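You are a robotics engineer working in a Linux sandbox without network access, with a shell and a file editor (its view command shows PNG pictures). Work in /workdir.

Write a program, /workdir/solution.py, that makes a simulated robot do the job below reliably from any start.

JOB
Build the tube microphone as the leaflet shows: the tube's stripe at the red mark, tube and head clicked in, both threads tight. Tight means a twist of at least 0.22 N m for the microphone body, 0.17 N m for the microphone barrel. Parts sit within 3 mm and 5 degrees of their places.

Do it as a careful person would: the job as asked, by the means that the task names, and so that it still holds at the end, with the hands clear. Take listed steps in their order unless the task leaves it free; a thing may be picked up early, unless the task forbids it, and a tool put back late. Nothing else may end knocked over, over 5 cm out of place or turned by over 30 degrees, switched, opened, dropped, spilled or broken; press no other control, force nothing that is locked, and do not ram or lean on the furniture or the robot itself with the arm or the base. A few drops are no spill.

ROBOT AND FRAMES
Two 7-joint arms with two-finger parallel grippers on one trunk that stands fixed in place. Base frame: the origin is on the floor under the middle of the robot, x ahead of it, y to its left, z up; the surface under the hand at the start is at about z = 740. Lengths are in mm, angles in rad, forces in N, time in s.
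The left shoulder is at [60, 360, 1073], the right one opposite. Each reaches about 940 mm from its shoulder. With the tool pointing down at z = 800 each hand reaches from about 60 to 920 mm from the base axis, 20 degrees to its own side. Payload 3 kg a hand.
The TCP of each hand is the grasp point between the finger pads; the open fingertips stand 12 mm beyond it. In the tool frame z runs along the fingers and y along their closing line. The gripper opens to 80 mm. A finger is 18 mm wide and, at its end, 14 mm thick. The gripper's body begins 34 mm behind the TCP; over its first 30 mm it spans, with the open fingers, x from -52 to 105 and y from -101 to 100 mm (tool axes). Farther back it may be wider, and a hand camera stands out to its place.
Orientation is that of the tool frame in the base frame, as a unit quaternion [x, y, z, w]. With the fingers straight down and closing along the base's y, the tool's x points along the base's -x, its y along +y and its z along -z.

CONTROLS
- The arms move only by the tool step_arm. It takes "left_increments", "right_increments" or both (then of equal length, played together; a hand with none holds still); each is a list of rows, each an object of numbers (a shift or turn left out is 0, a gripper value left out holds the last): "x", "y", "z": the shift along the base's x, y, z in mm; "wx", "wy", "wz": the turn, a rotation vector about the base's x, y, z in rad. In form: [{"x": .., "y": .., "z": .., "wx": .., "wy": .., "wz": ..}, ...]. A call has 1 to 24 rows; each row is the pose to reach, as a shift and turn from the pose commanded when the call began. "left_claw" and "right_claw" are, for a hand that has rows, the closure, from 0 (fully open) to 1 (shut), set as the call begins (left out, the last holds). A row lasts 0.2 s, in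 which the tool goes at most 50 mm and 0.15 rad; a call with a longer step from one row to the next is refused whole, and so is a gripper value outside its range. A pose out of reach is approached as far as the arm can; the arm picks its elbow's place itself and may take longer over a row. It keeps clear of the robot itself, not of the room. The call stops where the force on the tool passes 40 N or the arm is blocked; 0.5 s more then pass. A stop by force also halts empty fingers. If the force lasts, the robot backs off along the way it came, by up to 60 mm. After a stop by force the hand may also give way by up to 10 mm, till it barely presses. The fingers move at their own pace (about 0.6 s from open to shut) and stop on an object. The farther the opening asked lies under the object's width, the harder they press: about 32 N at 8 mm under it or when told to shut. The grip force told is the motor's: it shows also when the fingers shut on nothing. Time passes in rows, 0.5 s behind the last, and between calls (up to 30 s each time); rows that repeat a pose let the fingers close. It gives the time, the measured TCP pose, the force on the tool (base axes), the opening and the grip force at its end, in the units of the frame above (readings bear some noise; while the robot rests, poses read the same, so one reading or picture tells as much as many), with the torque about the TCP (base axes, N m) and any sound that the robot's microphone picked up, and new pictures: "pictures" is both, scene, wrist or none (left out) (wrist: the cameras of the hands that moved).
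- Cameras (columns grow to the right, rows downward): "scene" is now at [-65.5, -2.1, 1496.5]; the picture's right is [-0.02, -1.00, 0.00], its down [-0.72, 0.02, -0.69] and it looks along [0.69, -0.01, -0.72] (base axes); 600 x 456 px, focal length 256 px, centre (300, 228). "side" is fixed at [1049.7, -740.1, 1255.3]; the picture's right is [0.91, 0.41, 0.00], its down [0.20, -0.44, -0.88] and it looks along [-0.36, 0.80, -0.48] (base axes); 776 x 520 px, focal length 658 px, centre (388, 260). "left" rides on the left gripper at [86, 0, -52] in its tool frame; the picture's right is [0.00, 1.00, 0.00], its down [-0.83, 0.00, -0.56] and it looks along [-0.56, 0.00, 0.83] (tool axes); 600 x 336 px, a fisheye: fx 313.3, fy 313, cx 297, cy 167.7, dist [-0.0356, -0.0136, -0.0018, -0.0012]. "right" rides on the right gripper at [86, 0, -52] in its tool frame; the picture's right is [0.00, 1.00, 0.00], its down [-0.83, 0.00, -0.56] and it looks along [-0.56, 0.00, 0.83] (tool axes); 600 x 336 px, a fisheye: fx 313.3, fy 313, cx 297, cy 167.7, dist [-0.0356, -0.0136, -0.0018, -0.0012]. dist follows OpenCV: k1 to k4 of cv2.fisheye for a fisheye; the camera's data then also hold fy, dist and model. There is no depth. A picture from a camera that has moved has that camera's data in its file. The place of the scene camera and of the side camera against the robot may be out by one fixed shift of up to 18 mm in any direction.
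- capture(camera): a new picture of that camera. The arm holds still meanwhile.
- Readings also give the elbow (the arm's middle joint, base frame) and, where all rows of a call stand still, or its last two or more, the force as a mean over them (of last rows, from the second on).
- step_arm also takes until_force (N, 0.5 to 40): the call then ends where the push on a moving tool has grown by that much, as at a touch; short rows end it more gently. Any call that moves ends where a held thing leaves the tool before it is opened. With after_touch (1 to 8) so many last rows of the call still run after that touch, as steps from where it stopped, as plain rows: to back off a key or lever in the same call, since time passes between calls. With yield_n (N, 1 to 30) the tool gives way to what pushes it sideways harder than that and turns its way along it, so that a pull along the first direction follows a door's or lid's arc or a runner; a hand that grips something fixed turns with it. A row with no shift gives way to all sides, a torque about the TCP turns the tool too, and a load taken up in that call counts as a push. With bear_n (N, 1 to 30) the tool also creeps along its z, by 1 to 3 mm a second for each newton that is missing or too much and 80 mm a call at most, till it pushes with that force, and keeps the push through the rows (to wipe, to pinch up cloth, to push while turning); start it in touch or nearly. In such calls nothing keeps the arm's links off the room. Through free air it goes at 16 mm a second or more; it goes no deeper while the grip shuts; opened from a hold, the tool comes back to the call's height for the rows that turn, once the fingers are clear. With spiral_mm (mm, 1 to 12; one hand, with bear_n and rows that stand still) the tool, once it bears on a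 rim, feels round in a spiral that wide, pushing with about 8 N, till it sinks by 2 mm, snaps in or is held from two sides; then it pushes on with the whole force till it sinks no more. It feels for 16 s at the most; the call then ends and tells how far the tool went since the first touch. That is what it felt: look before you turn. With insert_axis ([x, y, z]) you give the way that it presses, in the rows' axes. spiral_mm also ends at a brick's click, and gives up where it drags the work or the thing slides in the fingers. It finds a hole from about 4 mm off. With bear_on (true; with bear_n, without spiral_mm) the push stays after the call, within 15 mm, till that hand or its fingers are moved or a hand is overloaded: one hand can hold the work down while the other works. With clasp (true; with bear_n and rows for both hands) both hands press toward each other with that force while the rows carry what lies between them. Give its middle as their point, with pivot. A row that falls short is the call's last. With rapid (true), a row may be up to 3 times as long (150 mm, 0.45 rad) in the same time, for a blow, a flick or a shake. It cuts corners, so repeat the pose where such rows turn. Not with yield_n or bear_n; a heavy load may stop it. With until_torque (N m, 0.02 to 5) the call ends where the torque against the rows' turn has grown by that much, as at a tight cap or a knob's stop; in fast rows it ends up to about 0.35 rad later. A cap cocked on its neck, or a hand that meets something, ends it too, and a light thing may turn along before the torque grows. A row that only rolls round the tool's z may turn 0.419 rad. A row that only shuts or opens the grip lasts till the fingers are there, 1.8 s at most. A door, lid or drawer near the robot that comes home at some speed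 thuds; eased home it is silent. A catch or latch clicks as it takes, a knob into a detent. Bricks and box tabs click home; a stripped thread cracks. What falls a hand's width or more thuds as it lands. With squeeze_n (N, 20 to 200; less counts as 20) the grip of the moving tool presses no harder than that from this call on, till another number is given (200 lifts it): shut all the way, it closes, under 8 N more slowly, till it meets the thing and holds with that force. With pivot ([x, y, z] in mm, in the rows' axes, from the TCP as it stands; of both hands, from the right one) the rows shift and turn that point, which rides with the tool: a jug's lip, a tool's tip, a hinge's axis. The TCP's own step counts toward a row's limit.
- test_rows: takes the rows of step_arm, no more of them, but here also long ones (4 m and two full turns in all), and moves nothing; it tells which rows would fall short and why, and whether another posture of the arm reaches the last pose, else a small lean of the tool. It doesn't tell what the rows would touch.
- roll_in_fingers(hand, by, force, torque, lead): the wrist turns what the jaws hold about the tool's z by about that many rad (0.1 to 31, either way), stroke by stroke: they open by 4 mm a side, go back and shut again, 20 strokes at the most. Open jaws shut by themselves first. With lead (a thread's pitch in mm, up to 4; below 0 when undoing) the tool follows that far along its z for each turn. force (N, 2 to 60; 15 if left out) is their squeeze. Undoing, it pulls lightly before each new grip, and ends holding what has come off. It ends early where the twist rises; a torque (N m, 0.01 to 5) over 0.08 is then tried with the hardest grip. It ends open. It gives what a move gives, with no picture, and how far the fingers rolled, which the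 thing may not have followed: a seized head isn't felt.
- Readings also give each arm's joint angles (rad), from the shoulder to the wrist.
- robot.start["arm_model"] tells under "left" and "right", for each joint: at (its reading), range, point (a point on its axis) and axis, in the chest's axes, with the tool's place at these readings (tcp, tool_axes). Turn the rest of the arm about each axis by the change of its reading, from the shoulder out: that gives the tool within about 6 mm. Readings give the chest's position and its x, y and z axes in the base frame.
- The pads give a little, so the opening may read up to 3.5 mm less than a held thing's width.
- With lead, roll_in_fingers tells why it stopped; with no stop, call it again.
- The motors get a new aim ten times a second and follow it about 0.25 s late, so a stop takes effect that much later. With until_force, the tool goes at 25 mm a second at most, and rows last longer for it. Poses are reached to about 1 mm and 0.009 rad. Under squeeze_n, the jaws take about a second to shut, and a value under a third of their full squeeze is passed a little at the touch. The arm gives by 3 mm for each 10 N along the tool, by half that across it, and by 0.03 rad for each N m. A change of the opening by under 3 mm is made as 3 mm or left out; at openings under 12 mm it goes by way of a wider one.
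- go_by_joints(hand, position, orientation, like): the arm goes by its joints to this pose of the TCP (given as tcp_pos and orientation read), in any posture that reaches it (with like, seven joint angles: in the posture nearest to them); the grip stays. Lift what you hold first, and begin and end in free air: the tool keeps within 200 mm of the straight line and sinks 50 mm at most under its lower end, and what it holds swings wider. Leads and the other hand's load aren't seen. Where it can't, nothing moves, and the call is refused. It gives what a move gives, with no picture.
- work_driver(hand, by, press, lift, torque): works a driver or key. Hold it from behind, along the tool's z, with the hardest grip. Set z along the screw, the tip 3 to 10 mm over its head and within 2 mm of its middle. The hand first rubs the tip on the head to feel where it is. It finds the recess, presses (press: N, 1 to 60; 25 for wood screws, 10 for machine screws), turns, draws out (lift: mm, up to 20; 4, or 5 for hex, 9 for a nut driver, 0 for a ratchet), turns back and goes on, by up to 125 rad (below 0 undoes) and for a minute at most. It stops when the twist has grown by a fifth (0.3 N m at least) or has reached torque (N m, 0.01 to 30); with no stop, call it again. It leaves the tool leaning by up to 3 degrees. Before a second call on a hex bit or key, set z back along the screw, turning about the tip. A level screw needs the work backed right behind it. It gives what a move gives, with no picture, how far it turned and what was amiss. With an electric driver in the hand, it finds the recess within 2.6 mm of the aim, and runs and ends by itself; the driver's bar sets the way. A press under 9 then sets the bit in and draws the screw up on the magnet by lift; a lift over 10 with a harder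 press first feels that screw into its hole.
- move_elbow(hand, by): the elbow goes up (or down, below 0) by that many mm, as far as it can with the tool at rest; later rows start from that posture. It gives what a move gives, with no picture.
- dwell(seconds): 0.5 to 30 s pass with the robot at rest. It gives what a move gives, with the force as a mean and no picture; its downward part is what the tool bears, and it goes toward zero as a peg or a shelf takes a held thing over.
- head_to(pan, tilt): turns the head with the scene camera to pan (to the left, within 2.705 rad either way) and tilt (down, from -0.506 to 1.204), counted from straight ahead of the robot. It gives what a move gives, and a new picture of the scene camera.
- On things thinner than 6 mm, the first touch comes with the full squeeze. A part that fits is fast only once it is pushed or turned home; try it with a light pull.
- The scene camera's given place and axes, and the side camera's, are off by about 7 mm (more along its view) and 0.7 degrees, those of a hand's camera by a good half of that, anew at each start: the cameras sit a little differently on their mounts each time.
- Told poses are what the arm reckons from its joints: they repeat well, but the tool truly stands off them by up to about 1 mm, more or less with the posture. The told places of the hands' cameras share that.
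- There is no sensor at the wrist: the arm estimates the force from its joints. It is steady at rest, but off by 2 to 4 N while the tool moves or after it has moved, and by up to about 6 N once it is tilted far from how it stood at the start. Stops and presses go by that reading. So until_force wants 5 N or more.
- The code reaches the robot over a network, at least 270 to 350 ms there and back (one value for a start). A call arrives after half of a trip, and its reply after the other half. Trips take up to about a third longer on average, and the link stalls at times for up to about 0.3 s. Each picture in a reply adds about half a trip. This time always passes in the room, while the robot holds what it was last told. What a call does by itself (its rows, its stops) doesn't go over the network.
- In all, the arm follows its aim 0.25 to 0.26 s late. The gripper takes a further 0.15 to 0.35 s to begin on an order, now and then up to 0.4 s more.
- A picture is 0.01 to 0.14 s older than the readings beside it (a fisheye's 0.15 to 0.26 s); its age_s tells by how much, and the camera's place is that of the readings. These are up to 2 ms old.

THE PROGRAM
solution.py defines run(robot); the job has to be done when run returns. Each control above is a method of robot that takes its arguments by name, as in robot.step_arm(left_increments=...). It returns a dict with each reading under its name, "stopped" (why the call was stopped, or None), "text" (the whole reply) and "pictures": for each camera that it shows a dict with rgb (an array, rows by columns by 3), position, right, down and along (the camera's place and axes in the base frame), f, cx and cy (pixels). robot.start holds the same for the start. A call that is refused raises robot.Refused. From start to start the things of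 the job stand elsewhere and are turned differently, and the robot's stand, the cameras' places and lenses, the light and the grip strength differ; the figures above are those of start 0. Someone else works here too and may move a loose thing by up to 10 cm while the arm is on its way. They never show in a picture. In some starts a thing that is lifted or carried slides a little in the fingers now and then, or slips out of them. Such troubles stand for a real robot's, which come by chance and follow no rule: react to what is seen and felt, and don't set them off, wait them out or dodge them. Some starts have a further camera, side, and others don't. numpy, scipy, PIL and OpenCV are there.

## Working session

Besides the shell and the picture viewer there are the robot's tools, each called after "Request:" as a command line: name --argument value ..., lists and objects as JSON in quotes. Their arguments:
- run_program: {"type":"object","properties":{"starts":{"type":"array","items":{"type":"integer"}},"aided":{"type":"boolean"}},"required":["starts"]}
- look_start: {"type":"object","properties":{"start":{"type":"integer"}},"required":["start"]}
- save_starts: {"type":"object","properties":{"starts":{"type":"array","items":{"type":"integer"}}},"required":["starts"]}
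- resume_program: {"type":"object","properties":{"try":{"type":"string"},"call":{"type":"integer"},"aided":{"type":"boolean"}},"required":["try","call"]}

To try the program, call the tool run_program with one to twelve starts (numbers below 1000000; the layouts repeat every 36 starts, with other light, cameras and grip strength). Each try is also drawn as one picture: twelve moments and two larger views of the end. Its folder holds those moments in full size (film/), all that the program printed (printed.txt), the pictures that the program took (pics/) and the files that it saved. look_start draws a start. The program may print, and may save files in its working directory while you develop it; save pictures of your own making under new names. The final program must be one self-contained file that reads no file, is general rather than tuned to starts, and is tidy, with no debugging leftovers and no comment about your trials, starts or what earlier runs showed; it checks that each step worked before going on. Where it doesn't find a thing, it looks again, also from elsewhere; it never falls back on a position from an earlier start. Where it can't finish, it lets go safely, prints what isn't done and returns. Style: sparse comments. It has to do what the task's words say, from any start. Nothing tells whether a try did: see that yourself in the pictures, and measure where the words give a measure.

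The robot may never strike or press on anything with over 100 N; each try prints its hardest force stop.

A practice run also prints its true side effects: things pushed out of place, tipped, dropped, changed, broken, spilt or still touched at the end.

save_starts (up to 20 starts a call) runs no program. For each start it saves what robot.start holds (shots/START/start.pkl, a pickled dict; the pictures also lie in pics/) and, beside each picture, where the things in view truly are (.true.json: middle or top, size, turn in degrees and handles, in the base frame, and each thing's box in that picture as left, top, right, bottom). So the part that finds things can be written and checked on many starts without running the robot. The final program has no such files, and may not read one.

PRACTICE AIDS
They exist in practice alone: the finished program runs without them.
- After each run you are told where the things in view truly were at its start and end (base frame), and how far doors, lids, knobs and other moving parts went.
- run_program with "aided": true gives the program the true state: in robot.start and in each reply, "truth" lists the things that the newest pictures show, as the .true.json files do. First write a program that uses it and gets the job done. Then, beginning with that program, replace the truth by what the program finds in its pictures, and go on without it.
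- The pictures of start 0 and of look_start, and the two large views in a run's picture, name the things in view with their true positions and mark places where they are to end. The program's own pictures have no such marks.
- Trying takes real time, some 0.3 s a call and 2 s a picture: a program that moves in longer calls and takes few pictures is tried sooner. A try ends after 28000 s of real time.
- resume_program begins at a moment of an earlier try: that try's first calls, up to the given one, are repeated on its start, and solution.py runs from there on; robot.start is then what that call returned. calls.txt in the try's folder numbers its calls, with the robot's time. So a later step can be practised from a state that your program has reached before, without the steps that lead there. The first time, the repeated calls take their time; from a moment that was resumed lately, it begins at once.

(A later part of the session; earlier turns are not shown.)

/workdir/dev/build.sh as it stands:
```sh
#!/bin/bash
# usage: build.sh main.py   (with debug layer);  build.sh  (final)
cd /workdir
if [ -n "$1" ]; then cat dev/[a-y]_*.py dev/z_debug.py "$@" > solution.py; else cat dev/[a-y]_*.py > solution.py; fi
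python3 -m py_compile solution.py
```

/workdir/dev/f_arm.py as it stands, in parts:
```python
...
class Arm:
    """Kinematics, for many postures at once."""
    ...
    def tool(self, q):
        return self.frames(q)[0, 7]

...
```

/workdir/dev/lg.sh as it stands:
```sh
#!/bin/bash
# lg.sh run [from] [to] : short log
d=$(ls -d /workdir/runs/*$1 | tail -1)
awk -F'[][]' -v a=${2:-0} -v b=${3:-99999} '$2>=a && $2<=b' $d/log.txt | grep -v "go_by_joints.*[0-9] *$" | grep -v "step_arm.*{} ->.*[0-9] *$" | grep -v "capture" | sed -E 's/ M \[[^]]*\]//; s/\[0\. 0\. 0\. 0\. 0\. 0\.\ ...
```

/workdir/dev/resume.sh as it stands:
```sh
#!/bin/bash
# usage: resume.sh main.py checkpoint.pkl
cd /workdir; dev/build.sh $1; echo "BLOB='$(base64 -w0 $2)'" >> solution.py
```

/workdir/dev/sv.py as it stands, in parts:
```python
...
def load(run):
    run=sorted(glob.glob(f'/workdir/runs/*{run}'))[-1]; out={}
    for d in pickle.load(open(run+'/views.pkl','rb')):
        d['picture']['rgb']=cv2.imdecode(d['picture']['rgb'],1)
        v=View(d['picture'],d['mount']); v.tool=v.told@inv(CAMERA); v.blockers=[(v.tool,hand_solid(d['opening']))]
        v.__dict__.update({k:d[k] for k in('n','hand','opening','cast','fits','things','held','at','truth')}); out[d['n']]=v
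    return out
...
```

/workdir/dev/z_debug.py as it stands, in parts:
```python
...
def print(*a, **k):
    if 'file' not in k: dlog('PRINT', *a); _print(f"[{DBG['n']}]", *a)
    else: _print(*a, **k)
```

```bash
cd /workdir/dev; W=230 ./lg.sh 022_start152 150 380
```

```text
[151] t393 step_arm right {'right_claw': 1.0} -> [ 526.8 -139.4 794.3] F [-1.6 -0.4 -1.1] w 51.6 33.0 
[154] t398 step_arm right {'right_claw': 0.15} -> [ 526.7 -139.7 794.5] F [-0.5 0.2 -1.5] w 67.7 0.1 
[154] tighten right True [0.13, 0.09, 0.14, 0.13, 0.19, 0.63, 0.67]
[156] fit group sight_work 0.68 at [ 506.51 -118.26 741.08] moved [-0.43 -0.56 -0.17] [-0. -0. -0.96]
[156] fit body stands_at 0.71 at [ 527.39 -139.22 773.98] moved [-0.62 0.24 -0.11] [-0.06 0.02 0. ]
[156] stands_at body -0.1 TRUE body [527.0, -140.0, 797.0] yaw 150.0 tilt 0 z [773.0, 821.0]
[156] fit body find_mark 0.70 at [ 527.36 -139.21 773.94] moved [-0.03 0.01 -0.04] [0. 0. 0.]
[156] fit body find_mark 0.84 at [ 527.35 -139.21 774.02] moved [-0.01 0. 0.08] [-0. -0. -0.46]
[156] DONE body
[156] CHECKPOINT tube
[156] choose tube right w33 cost 0.00
[157] t403 step_arm right {'right_claw': 0.39} -> [ 526.9 -139.3 854.4] F [-1.2 -1.3 -1.1] w 48.7 0.1 
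[160] best tube q 0.40 [ 578.85 -266.65 758.1 ] hd -65 tilt 96
[160] spot tube True [ 578.93 -266.75 757.92] hd -65 tilt 96
[163] best tube q 0.37 [ 590.35 -271.54 758.4 ] hd -151 tilt 96
[163] spot tube True [ 579.33 -267.7 757.9 ] hd -66 tilt 96
[167] t424 step_arm right [ -1.12 2.41 -24.86 0. 0. 0. ] {'until_force': 12} -> [ 582.6 -275.2 756.7] F [-0.8 -0.5 -1.6] w 48.7 0.1 
[168] t427 step_arm right {'right_claw': 0.74} -> [ 582.6 -275.2 756.9] F [-0.7 -0.3 -1.6] w 31.5 32.9 
[174] t440 step_arm left {'left_claw': 0.46} -> [ 401. 520. 1129.9] F [1.9 1. 0. ] w 43.0 0.0 
[175] fit tube <genexpr> 0.66 at [690.28 -28.16 834.32] moved [ 0.18 -0.02 -1.36] [-0. 0. 0.]
[175] fit tube <genexpr> 0.63 at [690.28 -28.1 834.36] moved [ 0.1 -0.02 -1.34] [-0. 0.6 0. ]
[179] fit tube watch 1.00 at [691.17 -27.69 832.42] moved [ 1.01 -0.89 1.68] [-0. -1.02 0. ]
[181] fit tube watch 0.86 at [691.27 -28.09 832.79] moved [ 1.03 -0.99 1.13] [ 0. -1.36 0. ]
[184] t455 step_arm left [ -0. -17.24 -18.11 0. 0. 0. ] {'until_force': 12} -> [691.3 -3.6 861.2] F [0. 1.5 1.9] w 43.0 0.0 
[185] t457 step_arm left {'left_claw': 0.81} -> [691.1 -3.5 861.4] F [-1.4 0.8 1.8] w 25.5 33.4 
[186] t459 step_arm right {'right_claw': 0.0} -> [690.1 -21. 838.9] F [-1.8 0.8 -0.5] w 79.6 0.0 
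[187] hand_over right 
[189] fit tube watch 0.72 at [692.45 -27.78 834.32] moved [ 0.95 -0.07 -0.73] [-0. -0.26 0. ]
[191] fit tube watch 0.76 at [692.05 -27.94 833.88] moved [ 1.24 -0.18 -0.43] [-0. 0.08 -0. ]
[193] fit tube watch 0.81 at [691.69 -27.65 833.79] moved [ 0.9 -0.16 -0.13] [ 0. -0.79 -0. ]
[195] fit tube watch 0.86 at [690.91 -27.69 833.65] moved [ 0.69 -0.25 0.07] [ 0. -0.43 0. ]
[197] fit tube watch 0.66 at [690.26 -27.48 834.98] moved [ 1.58 -0.32 -0.37] [ 0. -0.5 -0. ]
[199] fit tube watch 0.69 at [689.63 -27.13 836.16] moved [ 2.01 -0.59 -0.78] [ 0. -0.46 -0. ]
[201] fit tube watch 0.78 at [690.51 -27.39 837.12] moved [ 1.91 0.43 -0.22] [ 0. -0.37 0. ]
[203] fit tube watch 0.73 at [690.6 -27.45 838.09] moved [ 1.2 1.46 -0.73] [ 0. -0.32 0. ]
[205] fit tube watch 0.79 at [692.48 -27.83 839.09] moved [ 0.88 0.15 -1.17] [ 0. -0.2 -0. ]
[205] stripe 79.1 0.77 [(290, 1.26), (253, 1.28), (216, 1.27), (177, 1.1), (137, 0.96), (77, 0.78), (79, 0.96), (20, 1.19), (337, 1.28)]
[211] fit tube <genexpr> 0.60 at [ 528.79 -138.32 865.62] moved [1.07 0.01 0.49] [-0. 0. -0.]
[211] fit tube <genexpr> 0.76 at [ 529.69 -138.56 865.91] moved [ 2.01 -0.05 0.21] [-0. 3.27 0. ]
[211] fit group sight_work 0.80 at [ 507.68 -118.26 740.79] moved [ 1.18 -0. -0.29] [ 0. -0. 0.06]
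[213] fit tube <genexpr> 0.75 at [ 528.48 -139.6 847.5 ] moved [-0.22 -0.02 0.2 ] [ 0. -0. -0.]
[213] fit tube <genexpr> 0.70 at [ 528.35 -139.56 847.55] moved [-0.37 -0.02 0.16] [ 0. -0.56 -0. ]
[213] fit group sight_work 0.76 at [ 507.99 -118.56 740.58] moved [ 0.31 -0.3 -0.21] [ 0. -0. -0.]
[215] fit tube <genexpr> 0.68 at [ 528.72 -139.53 840.51] moved [-0.05 0. 0.08] [ 0. -0. -0.]
[215] fit tube <genexpr> 0.66 at [ 528.62 -139.49 840.64] moved [-0.17 0. -0.04] [ 0. -0.59 -0. ]
[215] fit group sight_work 0.75 at [ 507.91 -118.34 740.56] moved [-0.08 0.22 -0.02] [ 0. 0. -0.11]
[217] t511 step_arm left [ 0. 0. -21. 0. 0. 0.] {'until_force': 7} -> [ 528.1 -140.3 862.4] F [-0.6 2.6 3. ] w 25.5 32.6 stopped in row 7 (left hand): felt; 
[217] height left tube 2.6
[217] height left tube 2.6
[218] t515 step_arm left [ 0. 0. -13.3 0. 0. 0. ] {'until_force': 26} -> [ 527.5 -140.3 861.8] F [-2.7 3.5 1.7] w 25.5 32.9 stopped in row 17 (left hand): felt; 
[219] t521 step_arm left [ 0. 0. -16.9 0. 0. 0. ] {'until_force': 38} -> [ 527.6 -140.4 861.4] F [-10.8 11.2 31.7] w 25.5 33.0 
[220] PRINT Trouble with the tube: the tube doesn't click in.
[224] t531 step_arm right {'right_claw': 0.39} -> [ 399.8 -520.2 1130.2] F [-0.3 0.8 -0.3] w 48.6 0.0 
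[225] fit tube <genexpr> 0.75 at [ 618.19 -221.69 832.94] moved [ 0.36 -0.01 -0.62] [ 0. -0. -0.]
[225] fit tube <genexpr> 0.78 at [ 618.41 -221.25 833.07] moved [ 0.59 -0.03 -1.07] [ 0. -0.36 -0. ]
[229] fit tube watch 0.68 at [ 618.67 -223.1 833.82] moved [-0.91 -0.8 0.06] [ 0. -0.98 -0. ]
[231] fit tube watch 0.75 at [ 618.88 -223.11 832.84] moved [-0.42 -0.57 0.35] [ 0. -1.8 -0. ]
[233] fit tube watch 0.67 at [ 618.31 -222.71 832.41] moved [ 0.15 -0.81 0.21] [ 0. -1.15 0. ]
[235] fit tube watch 0.62 at [ 616.78 -222.14 830.87] moved [ 0.56 -0.42 0.49] [-0. -1.03 0. ]
[237] fit tube watch 0.72 at [ 614.65 -223.14 831.34] moved [ 0.59 -0.31 0.64] [ 0. -1.07 -0. ]
[239] fit tube watch 0.65 at [ 613.26 -223.66 832.58] moved [1.06 0.54 0.9 ] [ 0. -2.05 0. ]
[241] fit tube watch 0.76 at [ 614.25 -223.69 834.33] moved [0.31 1.45 0.07] [-0. -1.35 0. ]
[243] fit tube watch 0.66 at [ 614.4 -225.53 835.69] moved [-0.48 0.63 0.69] [-0. -1.29 -0. ]
[245] fit tube watch 0.67 at [ 615.94 -224.95 835.36] moved [-1.13 0.47 0.18] [ 0. -1.63 -0. ]
[245] stripe 77.7 1.14 [(283, 1.3), (244, 1.27), (205, 1.19), (165, 1.15), (126, 1.04), (81, 1.15), (46, 1.17), (6, 1.31), (328, 1.24)]
[247] PRINT Trouble with the tube: go_by_joints was refused: it found no way there; nothing moved.
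[250] fit tube <genexpr> 0.73 at [ 618.41 -221.05 832.48] moved [ 1.16 -0.01 -0.81] [0. 0. 0.]
[250] fit tube <genexpr> 0.76 at [ 618.47 -220.88 832.16] moved [ 1.51 -0.03 -0.72] [-0. 1.29 0. ]
[254] fit tube watch 0.77 at [ 617.91 -223.61 831.99] moved [-1.21 -0.52 1.49] [ 0. -0.92 0. ]
[256] fit tube watch 0.70 at [ 619.36 -222.69 831.55] moved [-0.21 -0.66 1.27] [ 0. -1.16 -0. ]
[258] fit tube watch 0.68 at [ 619.78 -221.37 831.02] moved [ 0.25 -0.77 0.68] [-0. -0.3 -0. ]
[260] fit tube watch 0.78 at [ 619.14 -220.33 831.68] moved [ 0.73 -0.3 0.94] [-0. -0.62 -0. ]
[262] fit tube watch 0.85 at [ 617.69 -220.79 831.78] moved [ 0.49 -0.14 1.18] [ 0. -0.63 -0. ]
[264] fit tube watch 0.82 at [ 617.59 -220.66 831.81] moved [0.86 0.87 1.52] [-0. -1.39 0. ]
[266] fit tube watch 0.75 at [ 618.03 -222.41 834.17] moved [0.22 1.23 1.51] [ 0. -0.79 -0. ]
[268] fit tube watch 0.73 at [ 617.95 -223.84 834.64] moved [-0.24 1.14 1.35] [-0. -1.24 0. ]
[270] fit tube watch 0.73 at [ 620.53 -223.48 834.54] moved [-1.04 0.06 0.38] [-0. -1.3 0. ]
[270] stripe 77.3 1.1 [(283, 1.37), (245, 1.37), (206, 1.33), (167, 1.16), (127, 1.05), (81, 1.1), (48, 1.25), (8, 1.42), (328, 1.41)]
[272] PRINT Trouble with the tube: go_by_joints was refused: it found no way there; nothing moved.
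[292] fit tube <genexpr> 0.42 at [570.17 75.21 832.46] moved [ 0.9 0.03 -0.33] [-0. 0. 0.]
[292] fit tube <genexpr> 0.72 at [570.17 77.83 832.64] moved [ 2.61 0.04 -2.32] [0. 1.74 0. ]
[297] fit tube watch 0.88 at [570.82 73.91 833.57] moved [-3.16 -0.62 2.2 ] [-0. -1.89 -0. ]
[299] fit tube watch 0.79 at [571.53 75.45 833.06] moved [-2.53 -1.34 2.03] [-0. -1.98 -0. ]
[301] fit tube watch 0.77 at [570.13 76.47 831.96] moved [-1.65 -1.43 1.72] [ 0. -1.56 -0. ]
[303] fit tube watch 0.62 at [568.57 76.8 830.89] moved [-0.62 -1.21 1.81] [ 0. -1.23 0. ]
[305] fit tube watch 0.67 at [567.7 78.14 831.04] moved [0.54 0.89 0.94] [ 0. -0.72 0. ]
[307] fit tube watch 0.77 at [566.27 74.13 831.87] moved [-0.8 0.98 2.38] [ 0. -2.28 0. ]
[309] fit tube watch 0.88 at [566.1 73.17 832.4 ] moved [-1.38 1.63 2.36] [-0. -2.14 -0. ]
[311] fit tube watch 0.70 at [567.54 72.89 833.17] moved [-1.85 1.15 2.46] [-0. -1.94 -0. ]
[313] fit tube watch 0.76 at [569.3 72.9 832.76] moved [-3.1 0.95 2.46] [-0. -1.89 -0. ]
[313] stripe 78.2 0.82 [(286, 1.1), (251, 1.13), (214, 1.1), (176, 0.9), (135, 0.68), (77, 0.72), (79, 1.06), (20, 1.04), (339, 1.16)]
[320] fit tube <genexpr> 0.45 at [ 528.88 -139.06 864.71] moved [ 0.12 -0.11 0.44] [ 0. 0. -0.]
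[320] fit tube <genexpr> 0.76 at [ 528.71 -139.05 863. ] moved [-0.04 -0.07 2.15] [-0. 2.96 0. ]
[320] fit group sight_work 0.79 at [ 507.72 -118.27 740.38] moved [ 0.39 0.47 -0.18] [ 0. 0. -0.]
[322] fit tube <genexpr> 0.73 at [ 528.31 -139.43 847.42] moved [-0.25 -0.02 0.28] [ 0. -0. -0.]
[322] fit tube <genexpr> 0.78 at [ 528.07 -139.4 846.89] moved [-0.46 0.02 0.82] [0. 0.68 0. ]
[322] fit group sight_work 0.77 at [ 507.43 -118.69 740.19] moved [-0.29 -0.42 -0.19] [ 0. -0. 0.1]
[324] fit tube <genexpr> 0.70 at [ 528.18 -139.09 839.31] moved [-0.19 0. 0.25] [ 0. 0. -0.]
[324] fit tube <genexpr> 0.67 at [ 528.12 -139.08 839.01] moved [-0.24 0.01 0.55] [-0. 0.45 0. ]
[324] fit group sight_work 0.75 at [ 507.65 -118.24 740.27] moved [0.22 0.45 0.07] [ 0. 0. -0.06]
[326] t707 step_arm left [ 0. 0. -21. 0. 0. 0.] {'until_force': 7} -> [ 527.6 -140.5 861.6] F [0.5 0.7 1.6] w 25.5 32.6 stopped in row 7 (left hand): felt; 
[326] height left tube 2.8
[326] height left tube 2.8
[327] t711 step_arm left [ 0. 0. -13.3 0. 0. 0. ] {'until_force': 26} -> [ 527.5 -140.4 861.4] F [-0.2 2.3 2.5] w 25.5 33.4 stopped in row 17 (left hand): felt; 
[328] t717 step_arm left [ 0. 0. -16.9 0. 0. 0. ] {'until_force': 38} -> [ 527.5 -140.6 860.4] F [-9.7 11.5 32.1] w 25.5 33.2 
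[329] PRINT Trouble with the tube: the tube doesn't click in.
[333] fit tube <genexpr> 0.65 at [ 617.91 -221.48 833.68] moved [ 0.07 0.05 -1.16] [-0. 0. 0.]
[333] fit tube <genexpr> 0.79 at [ 618.1 -221. 833.4] moved [ 0.63 -0.01 -1.35] [0. 1.9 0. ]
[337] fit tube watch 0.71 at [ 618.91 -224.25 835.05] moved [-1.02 -0.68 0.44] [ 0. -1.86 -0. ]
[339] fit tube watch 0.70 at [ 619.33 -222.91 834.82] moved [-0.42 -0.98 0.65] [ 0. -2.03 -0. ]
[341] fit tube watch 0.63 at [ 619.01 -221.7 835.1 ] moved [ 0.09 -1.04 0.81] [-0. -1.11 0. ]
[343] fit tube watch 0.55 at [ 619.18 -220.12 834.21] moved [0.5 0.28 0.61] [ 0. -0.24 -0. ]
[345] fit tube watch 0.73 at [ 616.19 -219.75 834.74] moved [0.84 0.21 0.9 ] [-0. -0.82 -0. ]
[347] fit tube watch 0.53 at [ 614.73 -219.67 834.96] moved [0.74 0.95 0.5 ] [ 0. 1.19 -0. ]
[349] fit tube watch 0.71 at [ 615.13 -221.27 837.06] moved [-0.25 1.1 0.89] [ 0. -1.16 0. ]
[351] fit tube watch 0.56 at [ 615.6 -222.54 836.96] moved [-1.88 1.04 0.96] [-0. -2.14 -0. ]
[353] fit tube watch 0.59 at [ 615.84 -223.62 837.35] moved [-1.5 0.23 0.66] [ 0. -1.37 0. ]
[353] stripe 77.9 1.12 [(281, 1.14), (243, 1.23), (205, 1.22), (165, 1.17), (126, 1.05), (80, 1.17), (79, 1.1), (6, 0.95), (328, 0.98)]
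[359] fit tube <genexpr> 0.68 at [ 529.31 -138.73 865.32] moved [ 0.46 0.04 -0.1 ] [-0. 0. 0.]
[359] fit tube <genexpr> 0.71 at [ 529.73 -138.79 865.05] moved [ 0.9 -0.03 0.14] [-0. 1.83 -0. ]
[359] fit group sight_work 0.79 at [ 507.44 -118.28 740.23] moved [-0.2 -0.04 -0.03] [ 0. 0. -0.04]
[361] fit tube <genexpr> 0.77 at [ 528.78 -138.77 847.35] moved [ 0.21 -0.03 -0.31] [ 0. 0. -0.]
[361] fit tube <genexpr> 0.78 at [ 528.78 -138.78 846.82] moved [ 0.25 -0.02 0.22] [0. 1.48 0. ]
[361] fit group sight_work 0.74 at [ 507.67 -118.09 740.32] moved [0.23 0.18 0.09] [0. 0. 0.07]
[363] fit tube <genexpr> 0.61 at [ 528.68 -138.86 840.91] moved [ 0.03 -0.03 -0.1 ] [ 0. 0. -0.]
[363] fit tube <genexpr> 0.66 at [ 528.48 -138.8 840.11] moved [-0.11 -0.03 0.71] [0. 1.37 0. ]
[363] fit group sight_work 0.76 at [ 507.59 -118.17 740.3 ] moved [-0.08 -0.08 -0.02] [0. 0. 0.09]
[365] t782 step_arm left [ 0. 0. -21. 0. 0. 0.] {'until_force': 7} -> [ 527.5 -140.3 860. ] F [0. 2.4 1.8] w 25.5 32.8 stopped in row 7 (left hand): felt; 
[365] height left tube 2.5
[365] height left tube 2.5
[366] t786 step_arm left [ 0. 0. -13.3 0. 0. 0. ] {'until_force': 26} -> [ 526.4 -139.8 858.4] F [0.2 2.6 0.7] w 25.5 33.0 heard: snap stopped in row 17 (left hand): felt; 
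[367] t788 step_arm left {'left_claw': 0.48} -> [ 527.4 -140.1 858.4] F [ 1.1 2.6 -1. ] w 41.5 0.0 
[369] fit group sight_work 0.79 at [ 507.87 -118.36 740.35] moved [ 0.28 -0.19 0.05] [ 0. -0. -0.03]
[369] fit tube stands_at 0.66 at [ 528.25 -139.29 821.95] moved [-0.5 -0.04 0.67] [ 0.03 -0.01 0. ]
[369] stands_at tube 0.7 TRUE tube [527.0, -140.0, 843.0] yaw 151.0 tilt 0 z [807.0, 879.0]
[369] DONE tube
[369] CHECKPOINT ring
[369] choose ring right w39 cost 0.00
[372] t798 step_arm right {'right_claw': 0.31} -> [ 399.9 -520.4 1129.6] F [-2. 1.2 -2. ] w 54.6 0.1 
[375] spot ring True [ 750.76 -114.69 740. ] hd 0 tilt 0
[378] spot ring True [ 751.21 -114.06 740. ] hd 0 tilt 0
```

```bash
cd /workdir/dev; for r in ../runs/02*; do echo $r; awk '/CHECKPOINT ring/,/DONE ring/' $r/log.txt | grep -E "until_force.: (7|10|12)|claw|height|stands_at ring|bear_n|TRUE ring|heard" | sed -E 's/ M \[[^]]*\]//; s/ +/ /g' | cut -c1-200 | tail -9; done
```

```text
../runs/020_start108
[297] t731 step_arm right [0. 0. 0. 0. 0. 0.] {'right_claw': 0.36} -> [704.9 -8.7 850.6] F [ 0.3 0.8 -0.5] w 51.5 0.0 
[299] stands_at ring 3.7 TRUE ring [705.0, -8.0, 845.0] yaw 56.0 tilt 0 z [839.0, 851.0]
[301] stands_at ring 3.0 TRUE ring [705.0, -8.0, 845.0] yaw 56.0 tilt 0 z [839.0, 851.0]
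[302] t738 step_arm right [0. 0. 0. 0. 0. 0.] {'right_claw': 0.31} -> [704.9 -7.4 919.7] F [ 0. 0.7 -0.8] w 55.4 0.0 
[311] t748 step_arm right [ -0.21 -0.14 -25. 0. 0. 0. ] {'until_force': 12} -> [705.5 -8.1 851.9] F [-0.8 0.9 0.8] w 55.4 0.1 
[312] t750 step_arm right [0. 0. 0. 0. 0. 0.] {'right_claw': 0.56} -> [705.5 -8.1 852.2] F [-0.9 0.9 0.9] w 37.5 13.7 
[313] t752 step_arm right [ 0. 0. -8. 0. 0. 0.] {'until_force': 10} -> [706. -7.7 852. ] F [-0.6 0.7 1.4] w 37.5 13.5 stopped in row 5 (right hand): the force on the tool changed by as much as was ask
[314] t754 step_arm right [0. 0. 0. 0. 0. 0.] {'right_claw': 0.33} -> [706. -7.7 852. ] F [-0.7 0.7 0.6] w 53.4 0.1 
[316] stands_at ring 1.7 TRUE ring [705.0, -7.0, 845.0] yaw 56.0 tilt 0 z [839.0, 851.0]
../runs/020_start109
../runs/020_start110
[236] t567 step_arm left [ 6.4 -3.69 -23.88 0. 0. 0. ] {'until_force': 12} -> [818.9 36.1 755. ] F [ 0.6 -3.4 0. ] w 55.5 0.0 
[237] t568 step_arm left [0. 0. 0. 0. 0. 0.] {'left_claw': 0.56} -> [819. 36.3 755.3] F [ 0.2 -2.4 -0.2] w 34.5 3.8 stopped in row 2 (left hand): the held thing left the tool; 
[247] t583 step_arm left [ 0. 0. -49. 0. 0. 0.] {'until_force': 7} -> [ 571.9 -137.5 878.2] F [ 1.4 -4.6 1.1] w 38.0 11.0 stopped in row 10 (left hand): the force on the tool changed by as much as was
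[247] height left ring 23.4
[248] t591 step_arm left [0. 0. 0. 0. 0. 0.] {'bear_n': 10, 'spiral_mm': 3, 'insert_axis': [0, 0, -1]} -> [ 573.2 -138.2 846.3] F [-0.5 -5. -1.6] w 37.5 9.8 the left tool went since the first touch: [
[248] height left ring -8.5
[249] t592 step_arm left [ 0. 0. -8. 0. 0. 0.] {'until_force': 10} -> [ 573.2 -138.4 846.3] F [-0.6 -1.8 1. ] w 37.5 10.0 stopped in row 5 (left hand): the force on the tool changed by as much as was 
[250] t594 step_arm left [0. 0. 0. 0. 0. 0.] {'left_claw': 0.37} -> [ 573.2 -138.4 846.3] F [-0.4 -2. 0.6] w 50.5 0.1 
[252] stands_at ring -1.5 TRUE ring [573.0, -138.0, 844.0] yaw -77.0 tilt 0 z [838.0, 850.0]
../runs/020_start111
[259] t653 step_arm left [ 0. 0. -25. 0. 0. 0.] {'until_force': 12} -> [750.6 222.5 752.8] F [1.2 0.7 0. ] w 55.6 0.0 
[260] t655 step_arm left [0. 0. 0. 0. 0. 0.] {'left_claw': 0.56} -> [750.5 222.5 752.9] F [ 1.2 0.9 -0.1] w 34.8 4.0 stopped in row 2 (left hand): the held thing left the tool; 
[270] t670 step_arm left [ 0. 0. -49. 0. 0. 0.] {'until_force': 7} -> [ 647.2 -122.9 875.9] F [ 2.3 1.4 -0.3] w 37.6 13.1 stopped in row 10 (left hand): the force on the tool changed by as much as was
[270] height left ring 25.3
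[271] t676 step_arm left [0. 0. 0. 0. 0. 0.] {'bear_n': 10, 'spiral_mm': 3, 'insert_axis': [0, 0, -1]} -> [ 648.5 -123.1 850.5] F [0.1 1.5 1.3] w 37.4 11.8 the left tool went since the first touch: [1
[271] height left ring -0.1
[272] t678 step_arm left [ 0. 0. -8. 0. 0. 0.] {'until_force': 10} -> [ 648.5 -123.1 850.5] F [0.7 1.2 0.2] w 37.4 12.2 stopped in row 5 (left hand): the force on the tool changed by as much as was as
[273] t680 step_arm left [0. 0. 0. 0. 0. 0.] {'left_claw': 0.36} -> [ 648.5 -123.1 850.4] F [0.5 1. 0. ] w 50.4 0.0 
[275] stands_at ring 0.3 TRUE ring [650.0, -124.0, 844.0] yaw 11.0 tilt 0 z [838.0, 850.0]
../runs/020_start112
../runs/020_start113
[191] t450 step_arm right [0. 0. 0. 0. 0. 0.] {'bear_n': 10, 'spiral_mm': 3, 'insert_axis': [0, 0, -1]} -> [ 487. -152.9 875.7] F [ 0.6 -0.9 0.1] w 37.8 15.9 the right tool went since the first touch:
[191] height right ring 25.7
[192] t452 step_arm right [-0.75 0.59 36.34 -0.01 0. 0.01] {} -> [ 487. -152. 912.2] F [ 1.6 -0.5 -0.5] w 37.8 15.8 heard: snap
[200] t465 step_arm right [ 0. 0. -49. 0. 0. 0.] {'until_force': 7} -> [ 489.3 -153. 850.2] F [ 0.5 -1.5 -0.3] w 37.8 16.3 stopped in row 17 (right hand): the force on the tool changed by as much as w
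[200] height right ring 1.9
[200] height right ring 1.9
[201] t466 step_arm right [ 0. 0. -8. 0. 0. 0.] {'until_force': 10} -> [ 489.3 -152.9 850.1] F [ 1.1 -1.1 -0.8] w 37.8 15.9 stopped in row 4 (right hand): the force on the tool changed by as much as w
[202] t468 step_arm right [0. 0. 0. 0. 0. 0.] {'right_claw': 0.36} -> [ 489.4 -152.9 850. ] F [ 1.1 -1.1 -0.7] w 50.8 0.0 
[204] stands_at ring 1.3 TRUE ring [487.0, -153.0, 844.0] yaw -174.0 tilt 0 z [838.0, 850.0]
../runs/021_start113
../runs/022_start144
[277] t665 step_arm right [0. 0. 0. 0. 0. 0.] {'right_claw': 0.31} -> [700.7 -4.8 906.7] F [-1.1 -1.3 -0.9] w 55.4 0.0 
[287] t678 step_arm right [ -3.61 -0.97 -24.72 0. 0. 0. ] {'until_force': 12} -> [497.3 57.8 754.2] F [-0.7 -0.4 1.3] w 55.4 0.0 
[288] t680 step_arm right [0. 0. 0. 0. 0. 0.] {'right_claw': 0.56} -> [497.2 57.7 754.4] F [-0.6 -0.4 1.5] w 34.5 3.1 stopped in row 3 (right hand): the held thing left the tool; 
[298] t695 step_arm right [ 0. 0. -17. 0. 0. 0.] {'until_force': 7} -> [708.9 -3.7 880.6] F [ 0.1 -0.4 2.3] w 38.0 10.6 
[298] height right ring 29.7
[298] height right ring 29.7
[299] t697 step_arm right [0. 0. 0. 0. 0. 0.] {'right_claw': 0.37} -> [708.7 -3.4 880.4] F [-0.1 0.5 1. ] w 49.9 0.0 
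[301] stands_at ring 0.6 TRUE ring [708.0, -4.0, 844.0] yaw 67.0 tilt 0 z [838.0, 850.0]
../runs/022_start145
[367] t781 step_arm left [0. 0. 0. 0. 0. 0.] {'left_claw': 0.36} -> [706.8 -26.1 881.8] F [-0.9 1.5 3.1] w 51.1 0.0 
[369] stands_at ring 10.5 TRUE ring [708.0, -25.0, 870.0] yaw 98.0 tilt 19 z [858.0, 882.0]
[371] stands_at ring inf TRUE ring [708.0, -25.0, 870.0] yaw 98.0 tilt 19 z [858.0, 882.0]
[464] stands_at ring -32.1 TRUE ring [708.0, -25.0, 870.0] yaw 98.0 tilt 19 z [858.0, 882.0]
[465] t986 step_arm right [0. 0. 0. 0. 0. 0.] {'right_claw': 0.61} -> [709. -24.8 920.7] F [-0.2 1.7 -0.1] w 30.3 0.1 
[469] t992 step_arm right [ -0.14 0. -47. 0. 0. 0. ] {'until_force': 10} -> [710.6 -25. 886.3] F [-0.4 1.8 1.2] w 30.7 1.2 heard: pop stopped in row 10 (right hand): the force on the tool changed by a
[470] t993 step_arm right [-0.51 -1.07 25.45 -0. 0.01 -0. ] {} -> [709.2 -26.9 911.1] F [-1.3 0.2 -1.8] w 30.3 0.1 heard: snap
[471] t995 step_arm right [0. 0. 0. 0. 0. 0.] {'right_claw': 0.0} -> [709.4 -26.8 911.6] F [-0.5 -0.4 0. ] w 79.9 0.1 
[472] stands_at ring -5.4 TRUE ring [708.0, -27.0, 870.0] yaw 102.0 tilt 19 z [856.0, 884.0]
../runs/022_start147
[247] t584 step_arm left [0. 0. 0. 0. 0. 0.] {'left_claw': 0.31} -> [ 565.5 -116.8 904.4] F [ 0. -0.5 0.8] w 55.4 0.1 
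[257] t598 step_arm left [ 0. 0. -25. 0. 0. 0.] {'until_force': 12} -> [753.3 222.4 753.5] F [ 0.7 -0.4 0.1] w 55.4 0.0 
[258] t600 step_arm left [0. 0. 0. 0. 0. 0.] {'left_claw': 0.56} -> [753.2 222.4 753.6] F [ 0.9 -0.5 0.3] w 35.3 2.7 stopped in row 3 (left hand): the held thing left the tool; 
[268] t615 step_arm left [ 0. 0. -17. 0. 0. 0.] {'until_force': 7} -> [ 568.2 -119.1 881. ] F [ 2.5 -2.4 1. ] w 37.7 14.3 
[268] height left ring 30.4
[268] height left ring 30.4
[269] t616 step_arm left [0. 0. 0. 0. 0. 0.] {'left_claw': 0.36} -> [ 568.1 -119. 880.7] F [ 1.4 -1.7 0.1] w 50.9 0.1 
[271] stands_at ring -0.4 TRUE ring [568.0, -119.0, 844.0] yaw 19.0 tilt 0 z [838.0, 850.0]
../runs/022_start148
[309] t677 step_arm left [0. 0. 0. 0. 0. 0.] {'left_claw': 0.31} -> [ 399.9 519.9 1129.7] F [-0.2 1.2 -0.2] w 55.1 0.0 
[320] t692 step_arm left [ -0. -0. -25. 0. 0. 0.] {'until_force': 12} -> [519.4 222.1 753.6] F [-0.1 -0.5 1.4] w 55.1 0.1 
[321] t694 step_arm left [0. 0. 0. 0. 0. 0.] {'left_claw': 0.56} -> [519.3 222. 753.4] F [-0.3 -0.5 0.7] w 34.6 3.4 stopped in row 2 (left hand): the held thing left the tool; 
[333] t711 step_arm left [ 0. 0. -17. 0. 0. 0.] {'until_force': 7} -> [704. -26.2 879.6] F [-1. 0.8 0.4] w 37.8 17.1 
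[333] height left ring 29.3
[333] height left ring 29.3
[334] t713 step_arm left [0. 0. 0. 0. 0. 0.] {'left_claw': 0.37} -> [704. -26.2 879.7] F [-0.9 0.6 0.5] w 50.8 0.1 
[336] stands_at ring 0.7 TRUE ring [703.0, -26.0, 844.0] yaw -90.0 tilt 0 z [838.0, 850.0]
../runs/022_start150
[194] t467 step_arm left [0. 0. 0. 0. 0. 0.] {'left_claw': 0.31} -> [645.8 72.3 918. ] F [ 0.5 1.5 -0.5] w 55.6 0.1 
[203] t478 step_arm left [ 0. 0. -25. 0. 0. 0.] {'until_force': 12} -> [ 589.2 -139.7 753.6] F [0.8 0.5 0.5] w 55.6 0.1 
[204] t479 step_arm left [0. 0. 0. 0. 0. 0.] {'left_claw': 0.56} -> [ 589.2 -139.7 753.7] F [0.9 0.4 0.5] w 34.8 2.3 stopped in row 2 (left hand): the held thing left the tool; 
[214] t495 step_arm left [ 0. 0. -17. 0. 0. 0.] {'until_force': 7} -> [643.8 69.8 882. ] F [0.3 0.8 1.6] w 36.8 10.9 
[214] height left ring 31.6
[214] height left ring 31.6
[215] t497 step_arm left [0. 0. 0. 0. 0. 0.] {'left_claw': 0.36} -> [642.7 69.8 880.9] F [-0.1 0.8 0. ] w 50.4 0.1 
[217] stands_at ring 1.5 TRUE ring [644.0, 70.0, 844.0] yaw -172.0 tilt 0 z [838.0, 850.0]
../runs/022_start151
[164] t407 step_arm right [0. 0. 0. 0. 0. 0.] {'right_claw': 0.31} -> [620.2 -38.9 907.3] F [-0.7 -0.3 -0.9] w 55.4 0.0 
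[173] t419 step_arm right [ -0. 0. -25. 0. 0. 0.] {'until_force': 12} -> [576.4 211.3 753.1] F [-0.9 0.1 0.7] w 55.4 0.1 
[174] t420 step_arm right [0. 0. 0. 0. 0. 0.] {'right_claw': 0.56} -> [576.1 211.7 753.2] F [-0.6 0.2 0.4] w 35.0 3.4 stopped in row 3 (right hand): the held thing left the tool; 
[184] t435 step_arm right [ 0. 0. -17. 0. 0. 0.] {'until_force': 7} -> [621.5 -37.1 879.5] F [-0.7 -1. 0.2] w 38.1 11.6 
[184] height right ring 29.5
[184] height right ring 29.5
[185] t437 step_arm right [0. 0. 0. 0. 0. 0.] {'right_claw': 0.36} -> [621.5 -37.1 879.6] F [-1.5 -1.1 0.1] w 51.2 0.1 
[187] stands_at ring 1.5 TRUE ring [624.0, -38.0, 844.0] yaw 69.0 tilt 0 z [838.0, 850.0]
../runs/022_start152
[382] t812 step_arm right [ 0. 0. -25. 0. 0. 0.] {'until_force': 12} -> [ 752.2 -113.7 753.6] F [-3.3 -0.6 0.7] w 54.6 0.0 
[383] t814 step_arm right [0. 0. 0. 0. 0. 0.] {'right_claw': 0.56} -> [ 751.6 -114.6 753.6] F [-2.4 -2.1 1.5] w 35.8 3.8 
[394] t828 step_arm right [ 0. 0. -17. 0. 0. 0.] {'until_force': 7} -> [ 526.6 -140. 902.1] F [-1.5 0.3 -1.6] w 35.2 1.9 stopped in row 1 (right hand): the held thing left the tool; 
[396] stands_at ring -31.7 TRUE ring [527.0, -142.0, 908.0] yaw 180.0 tilt 0 z [902.0, 914.0]
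[397] t832 step_arm right [0. 0. 0. 0. 0. 0.] {'right_claw': 0.61} -> [ 526.6 -139.8 921.1] F [-0.2 0.5 -2.3] w 31.7 5.0 
[401] t840 step_arm right [ -0. -0.02 -47. 0. 0. 0. ] {'until_force': 10} -> [ 527.2 -139. 858.4] F [-0.7 1.9 3.9] w 37.0 22.2 
[402] t842 step_arm right [ 0.01 0.03 55. 0. 0. 0. ] {} -> [ 526.5 -139.8 911.6] F [-0.6 0.3 -2. ] w 37.0 22.2 heard: pop
[403] t844 step_arm right [0. 0. 0. 0. 0. 0.] {'right_claw': 0.0} -> [ 526.4 -139.9 911.5] F [-1. 0.5 -2. ] w 80.0 0.0 
[404] stands_at ring 1.9 TRUE ring [528.0, -141.0, 845.0] yaw 170.0 tilt 0 z [839.0, 851.0]
../runs/022_start153
```

```bash
cd /workdir; ls shots | head -3; python3 - <<'E'
import json,glob
f=sorted(glob.glob('/workdir/shots/*/pics/*scene.true.json'))[0]
d=json.load(open(f))
for t in (d if isinstance(d,list) else d.get('things',d)): print(t)
E
```

```text
0
1
10
{'name': 'microphone foot', 'centre': [775.0, 28.0, 762.0], 'size': [170.0, 110.0, 45.0], 'yaw': -165.0, 'tilt': 0, 'foot_top_z': [740.0, 785.0], 'box': [275, 192, 309, 223]}
{'name': 'shock washer', 'centre': [643.0, -176.0, 747.0], 'size': [42.0, 42.0, 14.0], 'yaw': -14.0, 'tilt': 0, 'foot_top_z': [740.0, 754.0], 'box': [335, 223, 347, 233]}
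{'name': 'tube damper ring', 'centre': [498.0, 58.0, 746.0], 'size': [38.0, 38.0, 12.0], 'yaw': 52.0, 'tilt': 0, 'foot_top_z': [740.0, 752.0], 'box': [277, 253, 288, 258]}
{'name': 'pop shield', 'centre': [590.0, 332.0, 852.0], 'size': [18.0, 80.0, 220.0], 'yaw': 90.0, 'tilt': 0, 'foot_top_z': [742.0, 962.0], 'box': [195, 195, 216, 240]}
{'name': 'microphone body', 'centre': [542.0, -238.0, 764.0], 'size': [52.0, 52.0, 48.0], 'yaw': 93.0, 'tilt': 0, 'foot_top_z': [740.0, 788.0], 'box': [353, 236, 368, 254]}
{'name': 'microphone tube', 'centre': [656.0, 166.0, 756.0], 'size': [33.0, 33.0, 72.0], 'yaw': -23.0, 'tilt': 96, 'foot_top_z': [732.0, 779.0], 'box': [249, 222, 266, 231]}
{'name': 'microphone barrel', 'centre': [692.0, -355.0, 766.0], 'size': [52.0, 52.0, 104.0], 'yaw': 154.0, 'tilt': 90, 'foot_top_z': [740.0, 792.0], 'box': [373, 205, 391, 229]}
{'name': 'capsule head', 'centre': [532.0, 222.0, 760.0], 'size': [50.0, 50.0, 71.0], 'yaw': -154.0, 'tilt': 67, 'foot_top_z': [718.0, 802.0], 'box': [230, 241, 248, 256]}
{'name': 'leaflet', 'centre': [356.0, -42.0, 873.0], 'size': [420.0, 193.0, 265.0], 'yaw': 90.0, 'tilt': 0, 'foot_top_z': [740.0, 1005.0], 'box': [230, 256, 402, 322]}
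```

```bash
cd /workdir/dev; awk '/CHECKPOINT ring/,/DONE ring/' ../runs/020_start113/log.txt | grep -v go_by | sed -n 18,48p | cut -c1-420; ls ../runs/022_start145/*.pkl; cat main.py; cat ../runs/021_start113/printed.txt
```

```text
[184]    fit ring <genexpr> 0.58 at [ 488.39 -152.58  909.98] moved [-1.05 -0.04 -0.27] [ 0.   -1.38 -0.  ]
[184]    fit group sight_work 0.67 at [ 504.25 -127.12  739.93] moved [-0.15 -0.17  0.08] [0.  0.  0.1]
[185] t437 step_arm right [  0.1   -0.14 -18.71   0.    -0.    -0.  ] {} -> [ 487.7 -152.2  903.5] F [-0.1 -0.4 -0.6] M [ 0.03 -0.07  0.18] w 35.4 2.3 
[186] t437 capture right  {} -> [ 487.7 -152.2  903.5] F [-0.1 -0.4 -0.6] M [ 0.03 -0.07  0.18] w 35.4 2.3 
[186]    fit ring <genexpr> 0.39 at [ 487.28 -152.52  891.73] moved [ 0.2   0.   -0.11] [ 0. -0.  0.]
[186]    fit ring <genexpr> 0.59 at [ 488.69 -152.53  891.31] moved [-1.21 -0.05  0.32] [-0.   -1.47 -0.  ]
[186]    fit group sight_work 0.69 at [ 503.99 -127.26  740.1 ] moved [-0.27 -0.14  0.17] [ 0.    0.   -0.02]
[187] t439 step_arm right [-1.25 -0.3  -6.57  0.    0.02 -0.  ] {} -> [ 486.2 -152.7  897. ] F [ 0.5 -2.1  0.5] M [0.26 0.07 0.11] w 35.4 2.4 
[188] t439 capture right  {} -> [ 486.2 -152.7  897. ] F [ 0.5 -2.1  0.5] M [0.26 0.07 0.11] w 35.4 2.4 
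[188]    fit ring <genexpr> 0.56 at [ 487.37 -153.15  884.84] moved [ 0.02  0.01 -0.01] [0. 0. 0.]
[188]    fit ring <genexpr> 0.38 at [ 489.74 -153.07  882.43] moved [-2.39 -0.01  2.37] [-0.    1.29 -0.  ]
[188]    fit group sight_work 0.68 at [ 504.2  -127.24  740.27] moved [0.21 0.02 0.17] [ 0.    0.   -0.03]
[189] t442 step_arm right [ 0.05  0.39  0.04 -0.    0.01 -0.  ] {} -> [ 486.3 -152.7  897. ] F [ 1.2 -1.5  0.2] M [0.14 0.13 0.06] w 35.4 2.0 
[190] t444 step_arm right [  0.   0. -49.   0.   0.   0.] {'until_force': 7} -> [ 486.8 -152.2  876.1] F [ 1.3 -1.9 -0.3] M [0.28 0.08 0.19] w 38.1 16.2  stopped in row 9 (right hand): the force on the tool changed by as much as was asked; 
[190]    height right ring 26.1
[191] t450 step_arm right [0. 0. 0. 0. 0. 0.] {'bear_n': 10, 'spiral_mm': 3, 'insert_axis': [0, 0, -1]} -> [ 487.  -152.9  875.7] F [ 0.6 -0.9  0.1] M [0.09 0.14 0.09] w 37.8 15.9  the right tool went since the first touch: [0.1, -0.7, -0.4] heard: pop stopped in row 3 (right hand): it sank and bears again, or is held from two sides; 
[191]    height right ring 25.7
[192] t452 step_arm right [-0.75  0.59 36.34 -0.01  0.    0.01] {} -> [ 487.  -152.   912.2] F [ 1.6 -0.5 -0.5] M [ 0.11  0.08 -0.13] w 37.8 15.8  heard: snap
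[192] PRINT Trouble with the ring: the ring doesn't go on.
[194] t453 capture right  {} -> [ 486.7 -152.7  922.6] F [ 0.7 -0.5 -0.9] M [ 0.06  0.01 -0.1 ] w 37.8 15.8 
[194]    fit ring <genexpr> 0.25 at [ 486.76 -152.89  910.16] moved [ 0.83 -0.01  0.05] [-0.  0. -0.]
[194]    fit ring <genexpr> 0.42 at [ 487.68 -152.79  911.82] moved [-0.07  0.07 -1.62] [  0.   -14.38  -0.  ]
[194]    fit group sight_work 0.74 at [ 504.08 -127.29  740.24] moved [-0.12 -0.05 -0.03] [-0.    0.    0.05]
[195] t456 step_arm right [  2.4    0.01 -20.07  -0.01   0.26  -0.  ] {} -> [ 488.9 -152.6  903.1] F [ 1.1 -1.1 -0.7] M [0.06 0.1  0.1 ] w 37.8 16.2 
[196] t456 capture right  {} -> [ 488.9 -152.6  903.1] F [ 1.1 -1.1 -0.7] M [0.06 0.1  0.1 ] w 37.8 16.2 
[196]    fit ring <genexpr> 0.44 at [ 486.78 -152.66  892.88] moved [ 0.7   0.07 -0.26] [0. 0. 0.]
[196]    fit ring <genexpr> 0.47 at [ 486.68 -152.61  892.71] moved [ 0.75  0.12 -0.07] [-0.    0.85  0.  ]
[196]    fit group sight_work 0.79 at [ 503.99 -127.19  740.46] moved [-0.09  0.1   0.21] [ 0.    0.   -0.11]
[197] t458 step_arm right [ 0.27 -0.03 -7.81 -0.   -0.   -0.  ] {} -> [ 489.  -152.6  894.8] F [ 1.5 -0.9 -0.9] M [0.09 0.16 0.02] w 37.8 16.3 
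[198] t458 capture right  {} -> [ 489.  -152.6  894.8] F [ 1.5 -0.9 -0.9] M [0.09 0.16 0.02] w 37.8 16.3 
[198]    fit ring <genexpr> 0.40 at [ 486.93 -152.96  884.78] moved [ 0.17  0.03 -0.13] [0. 0. 0.]
../runs/022_start145/cp_105_washer.pkl
../runs/022_start145/cp_135_body.pkl
../runs/022_start145/cp_271_tube.pkl
../runs/022_start145/cp_29_foot.pkl
../runs/022_start145/cp_337_ring.pkl
../runs/022_start145/cp_472_barrel.pkl
../runs/022_start145/cp_537_head.pkl
../runs/022_start145/cp_586_shield.pkl
../runs/022_start145/views.pkl
_run = run
def run(robot):
    try: _run(robot)
    finally: dump()
[191] TRUE ring [486.0, -152.0, 874.0] yaw -171.0 tilt 3 z [867.0, 881.0] TRUE tube [487.0, -152.0, 843.0] yaw 167.0 tilt 0 z [807.0, 879.0]
[193] TRUE ring [487.0, -152.0, 844.0] yaw -170.0 tilt 0 z [838.0, 850.0] TRUE tube [487.0, -152.0, 843.0] yaw 167.0 tilt 0 z [807.0, 879.0]
[195] TRUE ring [487.0, -152.0, 844.0] yaw -170.0 tilt 0 z [838.0, 850.0] TRUE tube [487.0, -152.0, 843.0] yaw 167.0 tilt 0 z [807.0, 879.0]
[198] TRUE ring [487.0, -152.0, 844.0] yaw -170.0 tilt 0 z [838.0, 850.0] TRUE tube [487.0, -152.0, 843.0] yaw 167.0 tilt 0 z [807.0, 879.0]
[200] TRUE ring [487.0, -152.0, 844.0] yaw -170.0 tilt 0 z [838.0, 850.0] TRUE tube [487.0, -152.0, 843.0] yaw 167.0 tilt 0 z [807.0, 879.0]
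[200] calls 200 real 428
```

```bash
cd /workdir/dev; grep -h -B3 -A1 "found no way" ../runs/022_start1*/log.txt | cut -c1-260 | head -60; grep -h "hardest" ../runs/022_start1*/printed.txt | head; sed -n 128,140p ../runs/022_start150/calls.txt | cut -c1-600
```

```text
[173] t437 go_by_joints right  {} -> [ 399.2 -519.9 1180.1] F [ 1.4  0.6 -2.1] M [0.   0.37 0.01] w 23.2 34.4 
[174] t439 go_by_joints right  {} -> [ 471.  -393.  1073.4] F [ 1.3  0.6 -0.7] M [0.03 0.2  0.14] w 23.2 35.0 
[175] t441 go_by_joints right  {} -> [ 463.3 -226.5  982.6] F [ 2.  -0.2  0.8] M [ 0.12  0.29 -0.02] w 23.2 35.4 
[175] PRINT Trouble with the tube: go_by_joints was refused: it found no way there; nothing moved.
[176] t445 go_by_joints right  {} -> [ 521.2 -144.8  913.3] F [ 0.9  0.  -0.8] M [0.12 0.22 0.2 ] w 23.2 34.9 
--
[132] t357 step_arm right [0. 0. 0. 0. 0. 0.] {'right_claw': 0.0} -> [ 509.9 -121.1  838.4] F [0.2 0.5 1. ] M [-0.24  0.04 -0.07] w 80.0 0.1 
[133] t358 step_arm right [  0.14 -56.64  56.5    0.     0.     0.  ] {} -> [ 510.  -177.6  895.7] F [ 0.8  0.8 -0.4] M [-0.02 -0.02  0.05] w 80.0 0.1 
[133]    hand_over right 
[133] PRINT Trouble with the tube: go_by_joints was refused: it found no way there; nothing moved.
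[133] PRINT Trouble with the tube: go_by_joints was refused: it found no way there; nothing moved.
[133] PRINT Trouble with the tube: go_by_joints was refused: it found no way there; nothing moved.
[134] t363 go_by_joints left  {} -> [598.7 274.4 947.9] F [-0.2  0.9 -0.4] M [ 0.   -0.07  0.22] w 25.6 36.2 
--
[150] t394 go_by_joints left  {} -> [ 400.3  520.1 1180.2] F [-0.2  0.9 -1.5] M [ 0.   -0.05  0.21] w 25.6 35.7 
[151] t396 go_by_joints left  {} -> [ 456.6  396.6 1045.7] F [ 0.5  0.5 -1. ] M [0.19 0.13 0.13] w 25.6 35.6 
[152] t398 go_by_joints left  {} -> [428.3 236.7 945.1] F [ 0.1  1.2 -0.7] M [ 0.14  0.06 -0.01] w 25.6 36.5 
[152] PRINT Trouble with the tube: go_by_joints was refused: it found no way there; nothing moved.
[153] t402 go_by_joints left  {} -> [467.4 145.6 881.9] F [-1.  -0.5 -1.2] M [ 0.15  0.02 -0.01] w 25.6 36.2 
--
[245]    stripe 77.7 1.14 [(283, 1.3), (244, 1.27), (205, 1.19), (165, 1.15), (126, 1.04), (81, 1.15), (46, 1.17), (6, 1.31), (328, 1.24)]
[246] t564 go_by_joints right  {} -> [ 507.4 -450.6  886. ] F [-0.5  0.5 -0.6] M [ 0.06 -0.18  0.09] w 48.6 0.0 
[247] t566 go_by_joints right  {} -> [ 399.5 -520.1 1130.3] F [-0.9  0.  -1.2] M [0.03 0.03 0.12] w 48.6 0.0 
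[247] PRINT Trouble with the tube: go_by_joints was refused: it found no way there; nothing moved.
[248] t571 go_by_joints left  {} -> [ 627.9 -201.4  858.8] F [-0.1  1.  -0.2] M [-0.41  0.12 -0.05] w 25.5 32.7 
--
[270]    stripe 77.3 1.1 [(283, 1.37), (245, 1.37), (206, 1.33), (167, 1.16), (127, 1.05), (81, 1.1), (48, 1.25), (8, 1.42), (328, 1.41)]
[271] t607 go_by_joints right  {} -> [ 507.2 -449.6  885.5] F [ 0.   0.1 -2.1] M [ 0.03 -0.17  0.23] w 48.6 0.0 
[272] t609 go_by_joints right  {} -> [ 400.  -520.  1130.4] F [-1.8  0.6 -0.5] M [-0.02 -0.35  0.17] w 48.6 0.0 
[272] PRINT Trouble with the tube: go_by_joints was refused: it found no way there; nothing moved.
[273] t612 go_by_joints left  {} -> [ 672.   193.  1035.6] F [0.2 0.5 0. ] M [-0.27 -0.02 -0.06] w 25.5 33.2 
128 349.8 s step_arm
129 351.1 s step_arm
130 353.1 s step_arm
131 354.7 s step_arm
132 356.9 s step_arm
133 358.5 s step_arm
134 362.8 s go_by_joints
135 365.1 s go_by_joints
136 367.1 s go_by_joints
137 369.3 s go_by_joints
138 371.6 s go_by_joints
139 372.8 s go_by_joints
140 373.1 s capture
```

```bash
cd /workdir/dev; cat > main_x.py <<'E'
def run(robot):
    r = robot.start
    print(list(r.keys()))
    import base64
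    st = pickle.loads(base64.b64decode(BLOB)); r.update({k: v for k, v in st['model'].items() if k not in r})
    arm = Arm('left', r)
    q0 = np.array(r['left_joint angles']); print('q', q0, 'low', arm.low, 'high', arm.high, 'right', r['right_joint angles'])
    def go(q):
        T = arm.tool(q)
        try:
            rep = robot.go_by_joints(hand='left', position=T[:3, 3].tolist(), like=q.tolist(), orientation=Rotation.from_matrix(T[:3, :3]).as_quat().tolist())
            print('ok', q[6].round(2), np.array(rep['left_joint angles']), rep['time_s'])
            return True
        except robot.Refused as e:
            print('REFUSED', q[6].round(2), e)
    rolls = np.linspace(arm.low[6] + 0.15, arm.high[6] - 0.15, 9)
    print(rolls)
    for a in (rolls[0], rolls[-1]):
        hops = int(np.ceil(abs(a - q0[6]) / 2.5))
        q = q0.copy(); q[6] += (a - q0[6]) / hops
        if go(q): go(q0)
    for d in (0.3, -0.3, 0.6, -0.6, 1, -1, 1.5, -1.5, 2, -2):
        q = q0.copy(); q[6] += d
        if go(q): go(q0)
    for d in (0.4, -0.4):
        z = arm.tool(q0)[:3, 2]
        rep = robot.step_arm(left_increments=[dict(zip(('wx', 'wy', 'wz'), (z * d * k).tolist())) for k in range(1, 5)])
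        print('step', np.array(rep['left_joint angles']), rep['time_s'], rep['stopped'], rep['left_tcp_pos'])
E
ls ../runs/022_start150/*.pkl; ./resume.sh dev/main_x.py runs/022_start150/cp_*_tube.pkl; cd ..; ls runs/022_start150/cp_*_tube.pkl
```

```text
../runs/022_start150/cp_100_tube.pkl
../runs/022_start150/cp_193_ring.pkl
../runs/022_start150/cp_217_barrel.pkl
../runs/022_start150/cp_26_foot.pkl
../runs/022_start150/cp_26_washer.pkl
../runs/022_start150/cp_281_head.pkl
../runs/022_start150/cp_332_shield.pkl
../runs/022_start150/cp_63_body.pkl
../runs/022_start150/views.pkl
runs/022_start150/cp_100_tube.pkl
```

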